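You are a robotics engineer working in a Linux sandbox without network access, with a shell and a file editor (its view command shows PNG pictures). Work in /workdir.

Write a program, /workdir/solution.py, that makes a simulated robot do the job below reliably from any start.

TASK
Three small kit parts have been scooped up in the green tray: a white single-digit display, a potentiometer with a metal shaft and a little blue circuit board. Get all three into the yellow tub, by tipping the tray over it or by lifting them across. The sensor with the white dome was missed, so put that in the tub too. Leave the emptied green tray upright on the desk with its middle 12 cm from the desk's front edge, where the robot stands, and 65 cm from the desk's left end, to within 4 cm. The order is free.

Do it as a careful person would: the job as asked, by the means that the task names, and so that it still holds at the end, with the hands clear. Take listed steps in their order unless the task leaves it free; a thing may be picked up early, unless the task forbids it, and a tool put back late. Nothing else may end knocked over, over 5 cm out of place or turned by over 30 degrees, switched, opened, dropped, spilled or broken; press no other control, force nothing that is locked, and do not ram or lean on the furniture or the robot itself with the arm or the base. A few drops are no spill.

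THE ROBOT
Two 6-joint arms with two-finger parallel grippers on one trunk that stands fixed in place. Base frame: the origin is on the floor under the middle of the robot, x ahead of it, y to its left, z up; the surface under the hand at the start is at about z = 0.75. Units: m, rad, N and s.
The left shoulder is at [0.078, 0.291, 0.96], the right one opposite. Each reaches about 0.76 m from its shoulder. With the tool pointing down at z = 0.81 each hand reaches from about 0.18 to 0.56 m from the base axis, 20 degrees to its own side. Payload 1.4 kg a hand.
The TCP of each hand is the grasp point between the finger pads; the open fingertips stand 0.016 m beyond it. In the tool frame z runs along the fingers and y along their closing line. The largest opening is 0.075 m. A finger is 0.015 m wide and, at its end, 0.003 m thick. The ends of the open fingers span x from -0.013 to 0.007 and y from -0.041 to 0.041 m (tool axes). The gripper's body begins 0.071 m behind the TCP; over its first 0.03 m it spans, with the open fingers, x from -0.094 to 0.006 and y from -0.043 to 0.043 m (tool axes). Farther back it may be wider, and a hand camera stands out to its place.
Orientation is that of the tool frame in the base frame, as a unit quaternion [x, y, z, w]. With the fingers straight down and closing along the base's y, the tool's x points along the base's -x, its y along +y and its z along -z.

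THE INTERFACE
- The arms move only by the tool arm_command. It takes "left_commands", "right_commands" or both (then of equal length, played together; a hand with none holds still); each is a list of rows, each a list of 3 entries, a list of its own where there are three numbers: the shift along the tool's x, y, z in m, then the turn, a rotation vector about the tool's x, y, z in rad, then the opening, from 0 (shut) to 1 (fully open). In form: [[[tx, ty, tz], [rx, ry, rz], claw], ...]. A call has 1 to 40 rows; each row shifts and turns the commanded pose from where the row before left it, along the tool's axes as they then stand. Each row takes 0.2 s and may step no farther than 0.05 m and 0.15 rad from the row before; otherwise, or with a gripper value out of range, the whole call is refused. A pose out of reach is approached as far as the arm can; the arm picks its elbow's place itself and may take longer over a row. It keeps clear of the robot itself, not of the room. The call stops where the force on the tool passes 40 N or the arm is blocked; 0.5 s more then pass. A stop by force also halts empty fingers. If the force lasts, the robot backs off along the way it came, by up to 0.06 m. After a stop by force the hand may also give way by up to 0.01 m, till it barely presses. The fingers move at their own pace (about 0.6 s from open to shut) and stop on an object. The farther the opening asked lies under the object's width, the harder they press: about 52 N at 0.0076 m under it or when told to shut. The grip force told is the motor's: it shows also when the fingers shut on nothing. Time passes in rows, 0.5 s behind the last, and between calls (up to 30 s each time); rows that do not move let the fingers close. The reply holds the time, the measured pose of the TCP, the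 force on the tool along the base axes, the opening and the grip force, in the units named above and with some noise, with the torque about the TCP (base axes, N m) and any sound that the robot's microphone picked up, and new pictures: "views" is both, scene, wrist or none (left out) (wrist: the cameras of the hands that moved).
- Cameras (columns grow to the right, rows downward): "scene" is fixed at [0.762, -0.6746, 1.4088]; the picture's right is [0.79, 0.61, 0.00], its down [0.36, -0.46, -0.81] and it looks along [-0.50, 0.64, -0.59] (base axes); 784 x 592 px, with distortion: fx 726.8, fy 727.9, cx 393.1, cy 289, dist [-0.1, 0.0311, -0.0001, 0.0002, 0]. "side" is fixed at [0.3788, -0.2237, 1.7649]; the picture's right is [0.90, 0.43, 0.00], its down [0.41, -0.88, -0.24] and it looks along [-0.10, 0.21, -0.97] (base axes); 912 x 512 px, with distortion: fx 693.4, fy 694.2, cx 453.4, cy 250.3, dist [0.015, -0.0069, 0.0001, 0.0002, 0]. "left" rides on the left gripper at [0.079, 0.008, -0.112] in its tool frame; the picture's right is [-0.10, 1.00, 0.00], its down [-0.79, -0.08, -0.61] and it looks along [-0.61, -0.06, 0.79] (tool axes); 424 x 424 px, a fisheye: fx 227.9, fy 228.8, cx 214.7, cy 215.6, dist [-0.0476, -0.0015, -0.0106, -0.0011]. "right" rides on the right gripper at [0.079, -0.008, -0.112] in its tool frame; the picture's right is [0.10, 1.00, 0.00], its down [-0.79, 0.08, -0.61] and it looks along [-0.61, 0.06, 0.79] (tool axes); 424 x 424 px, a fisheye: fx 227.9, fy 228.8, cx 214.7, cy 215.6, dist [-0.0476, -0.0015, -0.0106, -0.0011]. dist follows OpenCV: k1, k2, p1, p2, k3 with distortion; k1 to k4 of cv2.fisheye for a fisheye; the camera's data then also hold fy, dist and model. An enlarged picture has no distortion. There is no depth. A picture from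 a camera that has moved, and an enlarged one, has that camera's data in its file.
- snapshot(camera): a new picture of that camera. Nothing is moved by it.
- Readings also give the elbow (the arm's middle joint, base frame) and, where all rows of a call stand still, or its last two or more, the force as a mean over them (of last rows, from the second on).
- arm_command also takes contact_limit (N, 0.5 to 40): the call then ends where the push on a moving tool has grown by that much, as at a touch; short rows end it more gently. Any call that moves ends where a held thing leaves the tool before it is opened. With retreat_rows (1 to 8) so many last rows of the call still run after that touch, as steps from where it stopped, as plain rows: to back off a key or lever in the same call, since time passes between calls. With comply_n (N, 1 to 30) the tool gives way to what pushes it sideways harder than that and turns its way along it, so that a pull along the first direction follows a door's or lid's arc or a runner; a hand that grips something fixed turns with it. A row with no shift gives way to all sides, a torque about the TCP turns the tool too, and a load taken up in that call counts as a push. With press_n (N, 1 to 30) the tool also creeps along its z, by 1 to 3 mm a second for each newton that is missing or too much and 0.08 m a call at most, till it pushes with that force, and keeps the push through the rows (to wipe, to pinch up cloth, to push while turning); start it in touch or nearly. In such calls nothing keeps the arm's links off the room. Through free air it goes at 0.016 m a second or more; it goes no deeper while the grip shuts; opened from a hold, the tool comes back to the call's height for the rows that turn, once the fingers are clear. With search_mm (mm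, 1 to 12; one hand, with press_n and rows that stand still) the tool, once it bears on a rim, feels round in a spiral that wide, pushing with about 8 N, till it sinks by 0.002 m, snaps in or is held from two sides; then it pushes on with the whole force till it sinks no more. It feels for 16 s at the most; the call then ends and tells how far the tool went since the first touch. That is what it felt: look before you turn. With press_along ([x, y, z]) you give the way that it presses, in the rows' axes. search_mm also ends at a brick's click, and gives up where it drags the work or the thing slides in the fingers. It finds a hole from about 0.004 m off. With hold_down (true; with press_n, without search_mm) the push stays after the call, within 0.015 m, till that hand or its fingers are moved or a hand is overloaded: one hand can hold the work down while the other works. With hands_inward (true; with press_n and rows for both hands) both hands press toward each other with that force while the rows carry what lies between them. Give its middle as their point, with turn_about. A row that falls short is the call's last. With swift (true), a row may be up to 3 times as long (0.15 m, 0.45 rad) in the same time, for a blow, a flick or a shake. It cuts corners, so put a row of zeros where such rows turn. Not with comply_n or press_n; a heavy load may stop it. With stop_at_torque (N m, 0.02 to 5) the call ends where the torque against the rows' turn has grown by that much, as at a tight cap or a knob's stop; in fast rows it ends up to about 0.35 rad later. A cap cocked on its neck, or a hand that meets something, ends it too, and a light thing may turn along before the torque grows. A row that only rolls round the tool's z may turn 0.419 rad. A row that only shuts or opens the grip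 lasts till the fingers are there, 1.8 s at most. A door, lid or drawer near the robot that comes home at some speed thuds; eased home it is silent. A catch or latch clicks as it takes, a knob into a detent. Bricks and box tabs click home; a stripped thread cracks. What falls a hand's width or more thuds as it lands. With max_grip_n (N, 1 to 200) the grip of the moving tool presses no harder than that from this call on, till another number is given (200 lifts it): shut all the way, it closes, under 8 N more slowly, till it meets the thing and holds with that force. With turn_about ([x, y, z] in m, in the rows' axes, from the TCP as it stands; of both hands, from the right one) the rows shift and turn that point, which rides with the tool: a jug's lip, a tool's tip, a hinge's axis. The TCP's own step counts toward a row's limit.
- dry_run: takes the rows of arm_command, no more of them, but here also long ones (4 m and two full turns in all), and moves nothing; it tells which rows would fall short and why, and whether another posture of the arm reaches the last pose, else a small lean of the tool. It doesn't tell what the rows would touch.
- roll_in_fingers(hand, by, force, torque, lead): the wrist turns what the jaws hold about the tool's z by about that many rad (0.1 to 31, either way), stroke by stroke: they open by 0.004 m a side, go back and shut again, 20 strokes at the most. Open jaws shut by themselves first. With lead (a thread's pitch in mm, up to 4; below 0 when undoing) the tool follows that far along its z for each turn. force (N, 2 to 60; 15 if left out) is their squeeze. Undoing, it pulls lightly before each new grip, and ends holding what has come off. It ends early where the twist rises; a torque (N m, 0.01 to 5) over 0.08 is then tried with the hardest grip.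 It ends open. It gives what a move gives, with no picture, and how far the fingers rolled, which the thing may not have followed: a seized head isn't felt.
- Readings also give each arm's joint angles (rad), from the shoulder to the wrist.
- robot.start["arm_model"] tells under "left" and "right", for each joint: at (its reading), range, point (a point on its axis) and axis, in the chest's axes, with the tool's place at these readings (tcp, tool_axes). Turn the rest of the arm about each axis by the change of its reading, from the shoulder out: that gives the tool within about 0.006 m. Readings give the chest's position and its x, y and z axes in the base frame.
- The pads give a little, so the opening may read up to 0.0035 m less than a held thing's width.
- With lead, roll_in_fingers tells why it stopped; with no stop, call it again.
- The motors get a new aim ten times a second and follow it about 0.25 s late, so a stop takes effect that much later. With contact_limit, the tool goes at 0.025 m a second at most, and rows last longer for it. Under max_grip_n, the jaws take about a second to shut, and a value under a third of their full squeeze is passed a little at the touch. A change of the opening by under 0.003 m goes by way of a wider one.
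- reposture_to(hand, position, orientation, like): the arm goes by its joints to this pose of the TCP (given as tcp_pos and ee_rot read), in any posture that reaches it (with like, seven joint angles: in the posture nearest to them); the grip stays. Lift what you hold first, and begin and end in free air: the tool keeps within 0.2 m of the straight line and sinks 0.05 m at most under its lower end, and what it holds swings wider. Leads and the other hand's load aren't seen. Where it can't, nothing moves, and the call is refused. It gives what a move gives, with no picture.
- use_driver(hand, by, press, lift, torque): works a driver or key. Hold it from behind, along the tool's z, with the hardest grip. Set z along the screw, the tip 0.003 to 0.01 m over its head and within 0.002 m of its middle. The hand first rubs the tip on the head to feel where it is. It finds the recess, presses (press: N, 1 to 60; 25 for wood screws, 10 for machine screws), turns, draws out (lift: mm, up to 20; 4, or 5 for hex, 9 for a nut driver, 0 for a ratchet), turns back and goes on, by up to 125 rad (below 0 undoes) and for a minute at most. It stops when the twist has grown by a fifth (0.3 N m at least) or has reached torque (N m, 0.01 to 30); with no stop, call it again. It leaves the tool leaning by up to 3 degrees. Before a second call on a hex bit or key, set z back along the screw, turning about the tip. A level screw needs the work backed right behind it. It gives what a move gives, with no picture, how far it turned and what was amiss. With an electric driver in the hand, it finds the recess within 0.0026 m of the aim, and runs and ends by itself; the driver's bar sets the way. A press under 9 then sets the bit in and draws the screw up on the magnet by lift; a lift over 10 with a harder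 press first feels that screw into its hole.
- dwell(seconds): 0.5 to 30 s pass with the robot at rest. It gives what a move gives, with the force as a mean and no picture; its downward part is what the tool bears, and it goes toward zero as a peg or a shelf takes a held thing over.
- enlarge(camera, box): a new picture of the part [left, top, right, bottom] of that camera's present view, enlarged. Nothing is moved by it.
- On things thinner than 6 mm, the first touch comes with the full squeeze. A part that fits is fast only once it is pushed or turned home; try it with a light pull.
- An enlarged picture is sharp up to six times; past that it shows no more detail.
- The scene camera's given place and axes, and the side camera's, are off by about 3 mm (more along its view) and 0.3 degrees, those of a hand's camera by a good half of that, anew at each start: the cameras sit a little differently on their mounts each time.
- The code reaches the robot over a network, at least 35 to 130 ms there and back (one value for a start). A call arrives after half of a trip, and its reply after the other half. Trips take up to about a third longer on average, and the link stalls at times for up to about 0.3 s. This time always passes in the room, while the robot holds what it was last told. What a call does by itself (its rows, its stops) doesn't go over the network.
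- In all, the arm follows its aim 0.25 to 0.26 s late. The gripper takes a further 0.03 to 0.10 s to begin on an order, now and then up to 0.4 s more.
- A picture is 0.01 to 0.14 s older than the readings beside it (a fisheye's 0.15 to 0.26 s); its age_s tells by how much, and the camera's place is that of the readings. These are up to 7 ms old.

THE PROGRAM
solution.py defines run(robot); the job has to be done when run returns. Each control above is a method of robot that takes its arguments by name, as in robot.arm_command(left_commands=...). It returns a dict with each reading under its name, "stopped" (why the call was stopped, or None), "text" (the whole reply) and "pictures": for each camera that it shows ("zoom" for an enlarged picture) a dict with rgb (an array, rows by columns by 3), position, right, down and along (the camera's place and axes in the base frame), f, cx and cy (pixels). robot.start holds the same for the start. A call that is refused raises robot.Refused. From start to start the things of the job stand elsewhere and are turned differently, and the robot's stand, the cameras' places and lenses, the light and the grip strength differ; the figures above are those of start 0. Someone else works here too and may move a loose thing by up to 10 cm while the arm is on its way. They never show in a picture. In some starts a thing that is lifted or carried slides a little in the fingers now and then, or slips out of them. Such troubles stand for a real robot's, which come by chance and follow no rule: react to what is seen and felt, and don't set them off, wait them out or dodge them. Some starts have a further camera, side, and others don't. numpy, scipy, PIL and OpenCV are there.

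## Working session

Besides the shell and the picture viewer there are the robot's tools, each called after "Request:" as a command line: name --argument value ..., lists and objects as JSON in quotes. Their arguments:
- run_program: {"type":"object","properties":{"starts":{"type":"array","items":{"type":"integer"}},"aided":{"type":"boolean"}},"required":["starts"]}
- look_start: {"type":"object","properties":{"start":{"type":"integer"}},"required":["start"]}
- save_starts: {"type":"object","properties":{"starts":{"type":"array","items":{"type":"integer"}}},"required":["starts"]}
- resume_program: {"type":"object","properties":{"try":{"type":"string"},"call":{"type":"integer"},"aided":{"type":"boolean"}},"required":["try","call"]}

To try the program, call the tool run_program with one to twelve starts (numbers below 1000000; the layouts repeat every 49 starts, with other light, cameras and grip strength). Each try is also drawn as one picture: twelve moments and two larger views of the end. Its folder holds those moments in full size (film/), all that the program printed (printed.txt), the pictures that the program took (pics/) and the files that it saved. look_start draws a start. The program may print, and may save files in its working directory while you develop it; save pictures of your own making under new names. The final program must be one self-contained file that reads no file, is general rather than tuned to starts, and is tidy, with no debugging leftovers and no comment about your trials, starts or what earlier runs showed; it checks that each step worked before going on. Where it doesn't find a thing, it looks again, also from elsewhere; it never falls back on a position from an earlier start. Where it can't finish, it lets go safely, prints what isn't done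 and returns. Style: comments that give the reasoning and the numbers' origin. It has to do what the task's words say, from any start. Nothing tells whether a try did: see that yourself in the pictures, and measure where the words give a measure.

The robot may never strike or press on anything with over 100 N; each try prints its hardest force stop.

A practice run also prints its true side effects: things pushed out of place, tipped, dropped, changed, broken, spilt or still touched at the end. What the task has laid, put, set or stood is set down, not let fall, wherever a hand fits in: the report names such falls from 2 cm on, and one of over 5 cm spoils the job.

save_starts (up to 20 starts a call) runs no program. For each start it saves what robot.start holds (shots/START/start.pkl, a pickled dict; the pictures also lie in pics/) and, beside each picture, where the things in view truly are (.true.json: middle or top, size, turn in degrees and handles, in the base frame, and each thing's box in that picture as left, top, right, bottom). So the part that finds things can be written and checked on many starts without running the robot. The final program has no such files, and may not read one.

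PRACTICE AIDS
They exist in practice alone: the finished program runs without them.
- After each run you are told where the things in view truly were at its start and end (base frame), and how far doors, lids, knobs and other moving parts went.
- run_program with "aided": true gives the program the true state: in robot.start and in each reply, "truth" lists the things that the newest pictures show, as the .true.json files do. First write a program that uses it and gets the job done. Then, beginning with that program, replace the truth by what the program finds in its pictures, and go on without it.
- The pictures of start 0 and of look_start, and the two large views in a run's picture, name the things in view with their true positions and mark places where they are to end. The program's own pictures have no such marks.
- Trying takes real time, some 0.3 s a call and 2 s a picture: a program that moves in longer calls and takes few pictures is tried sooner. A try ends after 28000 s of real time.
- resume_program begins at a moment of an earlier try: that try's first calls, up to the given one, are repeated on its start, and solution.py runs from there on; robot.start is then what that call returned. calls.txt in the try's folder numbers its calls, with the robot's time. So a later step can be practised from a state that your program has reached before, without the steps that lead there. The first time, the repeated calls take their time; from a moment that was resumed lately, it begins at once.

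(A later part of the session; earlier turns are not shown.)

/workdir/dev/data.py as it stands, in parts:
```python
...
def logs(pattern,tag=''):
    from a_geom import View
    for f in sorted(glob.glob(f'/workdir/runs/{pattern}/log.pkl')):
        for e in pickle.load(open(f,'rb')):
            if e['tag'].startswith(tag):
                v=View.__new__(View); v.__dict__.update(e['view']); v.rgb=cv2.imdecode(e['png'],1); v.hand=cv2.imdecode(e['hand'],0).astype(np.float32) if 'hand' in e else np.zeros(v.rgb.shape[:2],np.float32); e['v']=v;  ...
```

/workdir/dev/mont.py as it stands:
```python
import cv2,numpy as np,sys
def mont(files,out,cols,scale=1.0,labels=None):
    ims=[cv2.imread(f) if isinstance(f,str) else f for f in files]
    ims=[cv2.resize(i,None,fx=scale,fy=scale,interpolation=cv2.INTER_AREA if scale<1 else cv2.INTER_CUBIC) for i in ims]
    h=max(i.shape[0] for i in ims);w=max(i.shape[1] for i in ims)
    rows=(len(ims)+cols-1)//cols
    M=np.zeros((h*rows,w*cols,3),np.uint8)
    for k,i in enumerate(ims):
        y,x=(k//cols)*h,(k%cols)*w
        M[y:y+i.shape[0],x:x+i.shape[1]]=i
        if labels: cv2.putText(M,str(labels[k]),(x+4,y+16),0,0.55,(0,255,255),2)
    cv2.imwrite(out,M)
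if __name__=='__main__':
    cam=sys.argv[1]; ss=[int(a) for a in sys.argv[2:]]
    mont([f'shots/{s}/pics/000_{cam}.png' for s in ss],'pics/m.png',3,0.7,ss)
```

Request:
run_program --starts '[14,12,28,3]' --aided true

```text
start 14: the program ran to its end; ended at 889 s after 544 calls; force stops 0; side effects: potentiometer is still touched; potentiometer shaft is still touched; picture: runs/021_start14/film.png
truly, at the start (base frame, m): motion sensor middle [0.468, -0.478, 0.764], turned -79.0 degrees; spent cell tub top [0.202, -0.167, 0.752], turned 132.0 degrees; motor driver board middle [0.485, -0.203, 0.76], turned -135.0 degrees; single-digit display middle [0.44, -0.161, 0.759], turned -135.0 degrees; potentiometer middle [0.467, -0.178, 0.762], turned -135.0 degrees; parts tray middle [0.461, -0.164, 0.763], turned -45.0 degrees; desk middle [0.424, -0.566, 0.375], turned -135.0 degrees; spent cell tub middle [0.202, -0.167, 0.775], turned 132.0 degrees; sealed character display pack middle [0.293, -0.455, 0.761], turned -45.0 degrees; sealed controller board pack middle [0.407, -0.421, 0.76], turned -45.0 degrees; sealed diode pack middle [0.356, -0.496, 0.758], turned -45.0 degrees; ultrasonic sensor middle [0.38, -0.463, 0.759], turned -150.0 degrees; jumper wire middle [0.442, -0.363, 0.755], turned -45.0 degrees; jumper wire middle [0.463, -0.363, 0.755], turned -45.0 degrees; jumper wire middle [0.468, -0.364, 0.755], turned -45.0 degrees; rainbow ribbon cable middle [0.495, -0.378, 0.766], turned -45.0 degrees
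truly, at the end (base frame, m): motion sensor middle [0.468, -0.478, 0.764], turned -79.0 degrees; spent cell tub top [0.202, -0.167, 0.752], turned 132.0 degrees; motor driver board middle [0.21, -0.173, 0.758], turned 103.0 degrees; single-digit display middle [0.185, -0.166, 0.758], turned -83.0 degrees; potentiometer middle [0.38, -0.148, 0.839], turned -107.0 degrees; parts tray middle [0.374, -0.111, 0.762], turned -45.0 degrees; desk middle [0.424, -0.566, 0.375], turned -135.0 degrees; potentiometer shaft middle [0.389, -0.155, 0.839], turned to 0.0 degrees (shut 0.0, open 300.0); spent cell tub middle [0.202, -0.167, 0.775], turned 132.0 degrees; jumper wire middle [0.442, -0.363, 0.755], turned -45.0 degrees; jumper wire middle [0.463, -0.363, 0.755], turned -45.0 degrees; jumper wire middle [0.468, -0.364, 0.755], turned -45.0 degrees; rainbow ribbon cable middle [0.495, -0.378, 0.766], turned -45.0 degrees; clear kit box middle [0.511, -0.368, 0.77], turned -52.0 degrees; sealed controller board pack middle [0.407, -0.421, 0.76], turned -45.0 degrees; zip bag of resistors middle [0.545, -0.373, 0.756], turned -45.0 degrees
truly, parts that move: remote zero key slides from 0 (shut) to 0 (open) mm: -0 at the start, -0 to -0 on the way, -0 at the end; remote star key slides from 0 (shut) to 0 (open) mm: -0 at the start, -0 to -0 on the way, -0 at the end; remote seven key slides from 0 (shut) to 0 (open) mm: -0 at the start, -0 to -0 on the way, -0 at the end; remote four key slides from 0 (shut) to 0 (open) mm: -0 at the start, -0 to -0 on the way, -0 at the end; potentiometer shaft turns from 0 (shut) to 300 (open) degrees: 0 at the start, 0 to 0 on the way, 0 at the end; remote one key slides from 0 (shut) to 0 (open) mm: -0 at the start, -0 to -0 on the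 way, -0 at the end; remote ok key slides from 0 (shut) to 0 (open) mm: -0 at the start, -0 to -0 on the way, -0 at the end; remote left key slides from 0 (shut) to 0 (open) mm: -0 at the start, -0 to -0 on the way, -0 at the end
Trouble in deliver: the tub does not stay in one place
Trouble in deliver: the tub does not stay in one place
Trouble in deliver: the tub does not stay in one place
Trouble in deliver: the tub does not stay in one place
Trouble in deliver: the tub does not stay in one place
Trouble in deliver: the tub does not stay in one place
Trouble in deliver: the tub does not stay in one place
Trouble in deliver: the tub does not stay in one place
Trouble in deliver: the tub does not stay in one place
Trouble in deliver: the load met the tub's rim
Trouble in deliver: the right hand did not get where it was sent
Trouble in deliver: row 1 steps farther than a row can; nothing moved
Trouble in deliver: the load met the tub's rim
Trouble in deliver: the tub does not stay in one place
Trouble in take_from_tray: the fingers caught nothing
['only 2 of the 3 parts were seen to reach the tub', 'the tray is not known to be empty', 'the sensor was not seen to reach the tub']

start 12: the program ran to its end; ended at 531 s after 303 calls; force stops 0; side effects: none; picture: runs/021_start12/film.png
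truly, at the start (base frame, m): motion sensor middle [0.645, -0.301, 0.764], turned -79.0 degrees; spent cell tub top [0.366, -0.014, 0.752], turned 170.0 degrees; motor driver board middle [0.662, -0.026, 0.76], turned -135.0 degrees; single-digit display middle [0.617, 0.016, 0.759], turned -135.0 degrees; potentiometer middle [0.644, -0.001, 0.762], turned -135.0 degrees; parts tray middle [0.638, 0.013, 0.763], turned -45.0 degrees; desk middle [0.601, -0.389, 0.375], turned -135.0 degrees; fresh alkaline cell middle [0.331, -0.528, 0.761], turned -135.0 degrees; fresh alkaline cell middle [0.343, -0.54, 0.761], turned -135.0 degrees; spent cell tub middle [0.366, -0.014, 0.775], turned 170.0 degrees; fresh alkaline cell middle [0.355, -0.552, 0.761], turned -135.0 degrees; remote up key middle [0.39, -0.429, 0.759], slid to -0.0 (shut 0.0, open 0.0); remote right key middle [0.386, -0.414, 0.759], slid to -0.0 (shut 0.0, open 0.0); tray of fresh cells middle [0.361, -0.559, 0.76], turned -135.0 degrees; fresh alkaline cell middle [0.367, -0.565, 0.761], turned -135.0 degrees; fan rig switch middle [0.162, -0.614, 0.779], slid to 0.0 (shut 0.0, open 0.008)
truly, at the end (base frame, m): motion sensor middle [0.357, -0.033, 0.766], turned -16.0 degrees; spent cell tub top [0.366, -0.016, 0.752], turned 169.0 degrees; motor driver board middle [0.348, -0.019, 0.758], turned -91.0 degrees; single-digit display middle [0.373, -0.017, 0.758], turned -98.0 degrees; potentiometer middle [0.35, 0.01, 0.76], turned -39.0 degrees; parts tray middle [0.537, 0.069, 0.762], turned -45.0 degrees; desk middle [0.601, -0.389, 0.375], turned -135.0 degrees; fan rig switch middle [0.162, -0.614, 0.779], slid to 0.0 (shut 0.0, open 0.008); fresh alkaline cell middle [0.331, -0.528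, 0.761], turned -135.0 degrees; fresh alkaline cell middle [0.343, -0.54, 0.761], turned -135.0 degrees; fan rig shaft middle [0.151, -0.68, 0.821], turned to 0.0 degrees (shut 0.0, open 360.0); fresh alkaline cell middle [0.355, -0.552, 0.761], turned -135.0 degrees; tray of fresh cells middle [0.361, -0.559, 0.76], turned -135.0 degrees; fresh alkaline cell middle [0.367, -0.565, 0.761], turned -135.0 degrees; fresh alkaline cell middle [0.379, -0.577, 0.761], turned -135.0 degrees; remote up key middle [0.39, -0.429, 0.759], slid to -0.0 (shut 0.0, open 0.0)
truly, parts that move: remote up key slides from 0 (shut) to 0 (open) mm: -0 at the start, -0 to -0 on the way, -0 at the end; remote right key slides from 0 (shut) to 0 (open) mm: -0 at the start, -0 to -0 on the way, -0 at the end; fan rig switch slides from 0 (shut) to 8 (open) mm: 0 at the start, 0 to 0 on the way, 0 at the end; remote ok key slides from 0 (shut) to 0 (open) mm: -0 at the start, -0 to -0 on the way, -0 at the end; fan rig shaft turns from 0 (shut) to 360 (open) degrees: 0 at the start, 0 to 0 on the way, 0 at the end; potentiometer shaft turns from 0 (shut) to 300 (open) degrees: 0 at the start, 0 to 0 on the way, -0 at the end; kit box lid turns from 0 (shut) to 186 (open) degrees: 186 at the start, 186 to 186 on the way, 186 at the end; left kit box clip turns from 0 (shut) to 80 (open) degrees: 80 at the start, 80 to 80 on the way, 80 at the end
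Trouble in take_from_tray: the fingers caught nothing
Trouble in fetch_part: what looked like a dropped thing is none
Trouble in fetch_part: what looked like a dropped thing is none
Trouble in fetch_part: what looked like a dropped thing is none
Trouble in fetch_part: what looked like a dropped thing is none
Trouble in fetch_part: what looked like a dropped thing is none
Trouble in fetch_part: what looked like a dropped thing is none
['only 2 of the 3 parts were seen to reach the tub']

start 28: the program ran to its end; ended at 690 s after 313 calls; force stops 0; side effects: motion sensor is still touched; picture: runs/021_start28/film.png
truly, at the start (base frame, m): motion sensor middle [0.433, -0.514, 0.764], turned -79.0 degrees; spent cell tub top [0.229, -0.219, 0.752], turned -128.0 degrees; motor driver board middle [0.45, -0.238, 0.76], turned -135.0 degrees; single-digit display middle [0.404, -0.196, 0.759], turned -135.0 degrees; potentiometer middle [0.432, -0.213, 0.762], turned -135.0 degrees; parts tray middle [0.426, -0.2, 0.763], turned -45.0 degrees; desk middle [0.389, -0.601, 0.375], turned -135.0 degrees; sealed character display pack middle [0.258, -0.49, 0.761], turned -45.0 degrees; ultrasonic sensor middle [0.345, -0.498, 0.759], turned -150.0 degrees; sealed controller board pack middle [0.372, -0.456, 0.76], turned -45.0 degrees; sealed diode pack middle [0.321, -0.532, 0.758], turned -45.0 degrees; propeller middle [0.34, -0.563, 0.757], turned -45.0 degrees; zip bag with a servo middle [0.286, -0.595, 0.76], turned -45.0 degrees; rainbow ribbon cable middle [0.46, -0.413, 0.766], turned -45.0 degrees; jumper wire middle [0.427, -0.398, 0.755], turned -45.0 degrees; jumper wire middle [0.433, -0.399, 0.755], turned -45.0 degrees
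truly, at the end (base frame, m): motion sensor middle [0.422, -0.532, 0.846], turned -90.0 degrees; spent cell tub top [0.228, -0.218, 0.752], turned -128.0 degrees; motor driver board middle [0.239, -0.207, 0.765], turned 130.0 degrees; single-digit display middle [0.219, -0.227, 0.758], turned -42.0 degrees; potentiometer middle [0.213, -0.204, 0.76], turned 128.0 degrees; parts tray middle [0.328, -0.148, 0.762], turned -45.0 degrees; desk middle [0.389, -0.601, 0.375], turned -135.0 degrees; contact spring middle [0.447, -0.554, 0.761], slid to -0.0 (shut 0.0, open 0.008); contact spring middle [0.438, -0.583, 0.761], slid to -0.0 (shut 0.0, open 0.008); black battery lead middle [0.394, -0.578, 0.755]; red battery lead middle [0.395, -0.581, 0.755]; battery holder middle [0.459, -0.582, 0.76], turned -17.0 degrees; humidity sensor middle [0.391, -0.596, 0.755], turned -42.0 degrees; contact spring middle [0.489, -0.551, 0.761], slid to -0.0 (shut 0.0, open 0.008); contact spring middle [0.48, -0.58, 0.761], slid to -0.0 (shut 0.0, open 0.008); contact spring middle [0.429, -0.612, 0.761], slid to -0.0 (shut 0.0, open 0.008)
truly, parts that move: remote two key slides from 0 (shut) to 0 (open) mm: -0 at the start, -0 to -0 on the way, -0 at the end; potentiometer shaft turns from 0 (shut) to 300 (open) degrees: 0 at the start, 0 to 0 on the way, 0 at the end; remote zero key slides from 0 (shut) to 0 (open) mm: -0 at the start, -0 to -0 on the way, -0 at the end; remote star key slides from 0 (shut) to 0 (open) mm: -0 at the start, -0 to -0 on the way, -0 at the end; remote eight key slides from 0 (shut) to 0 (open) mm: -0 at the start, -0 to -0 on the way, -0 at the end; remote seven key slides from 0 (shut) to 0 (open) mm: -0 at the start, -0 to -0 on the way,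 -0 at the end; remote five key slides from 0 (shut) to 0 (open) mm: -0 at the start, -0 to -0 on the way, -0 at the end; kit box lid turns from 0 (shut) to 186 (open) degrees: 186 at the start, 186 to 186 on the way, 186 at the end
Trouble in deliver: the load met the tub's rim
Trouble in deliver: the right hand did not get where it was sent
Trouble in deliver: the right hand did not get where it was sent
Trouble in deliver: the right hand did not get where it was sent
Trouble in deliver: the right hand did not get where it was sent
Trouble in deliver: the right hand did not get where it was sent
Trouble in deliver: the right hand did not get where it was sent
Trouble in deliver: the right hand did not get where it was sent
Trouble in deliver: the right hand did not get where it was sent
Trouble in deliver: the right hand did not get where it was sent
Trouble in deliver: the right hand did not get where it was sent
Trouble in deliver: the right hand did not get where it was sent
Trouble in deliver: the right hand did not get where it was sent
Trouble in put_back: the right hand did not get where it was sent
['the sensor was not seen to reach the tub']

start 3: the program ran to its end; ended at 794 s after 450 calls; force stops 0; side effects: none; picture: runs/021_start3/film.png
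truly, at the start (base frame, m): motion sensor middle [0.669, -0.107, 0.764], turned -34.0 degrees; spent cell tub top [0.306, -0.112, 0.752], turned -50.0 degrees; motor driver board middle [0.487, 0.1, 0.76], turned -90.0 degrees; single-digit display middle [0.425, 0.097, 0.759], turned -90.0 degrees; potentiometer middle [0.456, 0.105, 0.762], turned -90.0 degrees; parts tray middle [0.442, 0.11, 0.763], turned 0.0 degrees; desk middle [0.7, -0.2, 0.375], turned -90.0 degrees; potentiometer shaft middle [0.468, 0.1, 0.762], turned to 0.0 degrees (shut 0.0, open 300.0); spent cell tub middle [0.306, -0.112, 0.775], turned -50.0 degrees; sleeved remote control middle [0.57, -0.344, 0.756], turned -168.0 degrees; left kit box clip middle [0.607, 0.261, 0.766], turned to 80.0 degrees (shut 0.0, open 80.0); fresh alkaline cell middle [0.608, -0.49, 0.761], turned -90.0 degrees; kit box lid middle [0.642, 0.164, 0.772], turned to 186.0 degrees (shut 0.0, open 186.0); sealed character display pack middle [0.529, -0.214, 0.761], turned 0.0 degrees; fan rig switch middle [0.549, -0.67, 0.779], slid to 0.0 (shut 0.0, open 0.008); jumper wire middle [0.584, -0.029, 0.755], turned 0.0 degrees
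truly, at the end (base frame, m): motion sensor middle [0.67, -0.099, 0.764], turned -33.0 degrees; spent cell tub top [0.306, -0.112, 0.752], turned -50.0 degrees; motor driver board middle [0.296, -0.102, 0.771], turned -141.0 degrees; single-digit display middle [0.297, -0.101, 0.758], turned -141.0 degrees; potentiometer middle [0.314, -0.123, 0.76], turned -142.0 degrees; parts tray middle [0.336, 0.098, 0.762], turned 0.0 degrees; desk middle [0.7, -0.2, 0.375], turned -90.0 degrees; fan rig switch middle [0.549, -0.67, 0.779], slid to 0.0 (shut 0.0, open 0.008); potentiometer shaft middle [0.317, -0.135, 0.756], turned to 0.0 degrees (shut 0.0, open 300.0); sleeved remote control middle [0.57, -0.344, 0.756], turned -168.0 degrees; pliers middle [0.542, 0.66, 0.758], turned -98.0 degrees; fresh alkaline cell middle [0.608, -0.49, 0.761], turned -90.0 degrees; spent cell tub middle [0.306, -0.112, 0.775], turned -50.0 degrees; fresh alkaline cell middle [0.624, -0.49, 0.761], turned -90.0 degrees; speed knob middle [0.545, -0.756, 0.782], turned to 0.0 degrees (shut 0.0, open 270.0); fan rig middle [0.57, -0.71, 0.783], turned -90.0 degrees
truly, parts that move: potentiometer shaft turns from 0 (shut) to 300 (open) degrees: 0 at the start, 0 to 0 on the way, 0 at the end; left kit box clip turns from 0 (shut) to 80 (open) degrees: 80 at the start, 80 to 80 on the way, 80 at the end; kit box lid turns from 0 (shut) to 186 (open) degrees: 186 at the start, 186 to 186 on the way, 186 at the end; fan rig switch slides from 0 (shut) to 8 (open) mm: 0 at the start, 0 to 0 on the way, 0 at the end; contact spring slides from 0 (shut) to 8 (open) mm: -0 at the start, -0 to -0 on the way, -0 at the end; speed knob turns from 0 (shut) to 270 (open) degrees: 0 at the start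, 0 to 0 on the way, 0 at the end; fan rig shaft turns from 0 (shut) to 360 (open) degrees: 0 at the start, 0 to 0 on the way, 0 at the end; remote nine key slides from 0 (shut) to 0 (open) mm: -0 at the start, -0 to -0 on the way, -0 at the end
Trouble in take_sensor: the right hand did not get where it was sent
Trouble in take_sensor: the fingers met something on their way in
Trouble in fetch_sensor: what looked like a dropped thing is none
Trouble in fetch_sensor: what looked like a dropped thing is none
Trouble in fetch_sensor: the right hand did not get where it was sent
Trouble in fetch_sensor: the fingers met something on their way in
Trouble in fetch_sensor: the right hand did not get where it was sent
Trouble in fetch_sensor: what looked like a dropped thing is none
Trouble in take_sensor: the right hand did not get where it was sent
Trouble in take_sensor: the sensor is not where it was
Trouble in take_sensor: the right hand did not get where it was sent
Trouble in take_sensor: the right hand did not get where it was sent
['the sensor was not seen to reach the tub']
```

```bash
cd /workdir/runs; grep -h "goal err" 021_*/notes.txt; echo; grep -n -A26 "== take_sensor" 021_start3/notes.txt | head -30 | cut -c1-190; echo; grep -h -E " count " 021_*/notes.txt | cut -c1-50 | tr '\n' ';'; echo; grep -A9 "== deliver" 021_start14/notes.txt | grep -v MOVED | head -12 | cut -c1-170; echo; grep -B5 -A6 "met the tub's rim" 021_start28/notes.txt | grep -v MOVED | cut -c1-200 | head -14
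```

```text
 39.8 #24 goal err [  5.2 -17.    0. ]
 44.0 #26 goal err [11.5 -6.   0. ]
 40.2 #24 goal err [ -1.4 -19.5   0. ]
 38.4 #24 goal err [ 2.8 -0.5  0. ]

86:212.1 #130 == take_sensor
87-217.9 #134 survey [-1.7  6.4] -0.4 [-1.4  6.2] -0.4
88-217.9 #135   fit_sensor [ 0.689  -0.494   0.7623] 0.38
89-217.9 #136   fit_sensor [ 0.671  -0.104   0.7623] 0.5
90-217.9 #137   fit_sensor [ 0.608  -0.158   0.7623] 0.51
91-217.9 #138   fit_sensor [ 0.644  -0.494   0.7623] 0.37
92-217.9 #139   fit_sensor [ 0.815  -0.257   0.7623] 0.16
93-217.9 #140   fit_sensor [ 0.713  -0.188   0.7623] 0.38
94-231.3 #141   fingers 0.075 0.075
95-232.3 #143   eye right True [ 2.2 -2.1 -1.9]
96-238.0 #146 inspect right yellow tub [-1.2  5.8] -0.3 [-0.   0.2  0.1  0.2  0.2  2.3] [-0.  2. -1.]
97-243.8 #151 inspect right green tray [-1.7  7.4] -0.2 [-0.2  1.  -0.2 -0.2  0.5  2.1] [-2.  2.  3.]
98-253.3 #158   fit_sensor [ 0.539  -0.011   0.7623] 0.15
99-255.5 #160   fit_sensor [0.575  0.256  0.7623] 0.17
100-257.2 #162   fit_sensor [0.746  0.022  0.7623] 0.17
101-258.8 #164   fit_sensor [0.608  0.265  0.7623] 0.16
102-260.9 #166   fit_sensor [0.857  0.055  0.7623] 0.08
103-262.5 #168   fit_sensor [0.704  0.256  0.7623] 0.14
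104-274.6 #173   fit_sensor [ 0.719  -0.236   0.7623] 0.29
105-276.3 #175   fit_sensor [ 0.614  -0.182   0.7623] 0.25
106-278.1 #177   fit_sensor [ 0.791  -0.242   0.7623] 0.39
107-279.9 #179   fit_sensor [ 0.533  -0.164   0.7623] 0.26
108-281.7 #181   fit_sensor [ 0.572  -0.17    0.7623] 0.29
109-283.6 #183   fit_sensor [ 0.788  -0.311   0.7623] 0.35
110-298.5 #188   fit_sensor [ 0.602  -0.506   0.7623] 0.38
111-300.1 #190   fit_sensor [ 0.68   -0.509   0.7623] 0.4
112-302.1 #192   fit_sensor [ 0.647  -0.509   0.7623] 0.38
--
120:324.8 #204 == take_sensor
121-336.5 #207   fit_sensor [ 0.6654 -0.1111  0.7609] 0.79

128.4 #79 count 1 False 212;178.6 #105 count 1 False 286;269.4 #161 count 2 False 932;522.2 #299 count 2 True 1560;453.8 #309 count 1 False 228;667.8 #419 count 2 False 896;138.7 #78 count 1 False 230;182.2 #99 count 2 False 368;227.6 #123 count 3 False 1045;117.4 #72 count 1 False 234;162.8 #99 count 2 False 337;207.3 #127 count 3 False 758;
119.1 #69 == deliver
125.5 #72   rim share 0.22
125.5 #72 SEARCH yellow tub
126.8 #75 glance yellow tub inf [11.  -3.5] -3.0
133.4 #78   rim share 0.38
133.4 #78 glance yellow tub 11.0 [3.5 1.3] 0.2
138.2 #81   rim share 0.22
--
154.8 #94 == deliver
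159.8 #97   rim share 0.38
159.8 #97 glance yellow tub 10.6 [4.  1.4] 0.2
165.3 #100   rim share 0.22

288.3 #149    TEXT None ["right hand out of reach, approached as far as the arm can: row 1 (row 1: the arm would meet the robot's body; short by 0.002 m and 0.14 rad)"]
289.1 #150    TEXT None ["right hand out of reach, approached as far as the arm can: row 1 (row 1: the arm would meet the robot's body; short by 0.002 m and 0.14 rad)"]
307.2 #154 approach right 60.6   3.6 y -66 t 15 r   0 o 32.0 err [-12.  -22.6  54.9] bend 2.40
307.2 #154 TROUBLE deliver the load met the tub's rim
307.2 #154 == recover
308.8 #155   fingers 0.0 0.023
308.8 #155 == deliver
316.4 #156 TROUBLE deliver the right hand did not get where it was sent
316.4 #156 == recover
```

```bash
cd /workdir/runs; sed -n 113,140p 021_start3/notes.txt | grep -v fit_sensor | cut -c1-230 | head -20; cd ../dev; cat > t48.py <<'E'
from data import *
ims=[];lab=[]
def add(run,tag,ns=None,mx=9):
    k=0
    for e in logs(run,tag):
        if (ns is None or e['n'] in ns) and k<mx:
            i=e['v'].rgb[::-1,::-1,::-1]; s=300/max(i.shape[:2]); ims.append(np.uint8(np.clip(cv2.resize(i,None,fx=s,fy=s,interpolation=cv2.INTER_AREA)*1.3,0,255))); lab.append(e['run'][9:]+' #%d'%e['n']); k+=1
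add('021_start14','zoom',(72,78,81,97,100))
add('021_start12','inspect yellow',(79,105,161,299)); add('021_start3','inspect yellow',(72,99,127)); add('021_start28','inspect yellow',(78,99,123))
mont(ims,'/tmp/a.png',5,1,lab)
E
python t48.py
```

```text
311.0 #197 sight 0.84 [ 0.6654 -0.1111  0.7609] 145.0
315.5 #198 TROUBLE take_sensor the right hand did not get where it was sent
315.5 #198 == recover
317.6 #199   fingers 0.046 0.046
324.8 #204 survey [-1.6  6.5] -0.4 [-1.2  6.3] -0.5
324.8 #204 == take_sensor
336.5 #207 sight 0.79 [ 0.6666 -0.1108  0.7618] 144.0
341.3 #210 sight 0.62 [ 0.6676 -0.1129  0.7619] 147.0
349.4 #217 approach right 13.1   3.5 y  38 t 46 r  -0 o 39.1 err [ 6.4  1.5 11.4] bend 0.31
349.4 #217 TROUBLE take_sensor the fingers met something on their way in
349.4 #217 == recover
351.5 #218   fingers 0.046 0.046
358.9 #223 survey [-1.7  6.4] -0.4 [-1.3  6.3] -0.5
358.9 #223 == fetch_sensor
358.9 #223 == take_from_tray
367.1 #226 inspect left green tray [-4.4  6.6] -0.8 [-0.4  2.  -0.4  0.1 -0.7 -0.9] [-2.  9. 10.]
367.1 #226   parts []
372.6 #230 survey [-1.7  6.4] -0.4 [-1.4  6.2] -0.5
372.6 #230   newcomers [array([ 0.686, -0.088]), array([ 0.7  , -0.066])]
387.4 #235 TROUBLE sight_stray what looked like a dropped thing is none
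```

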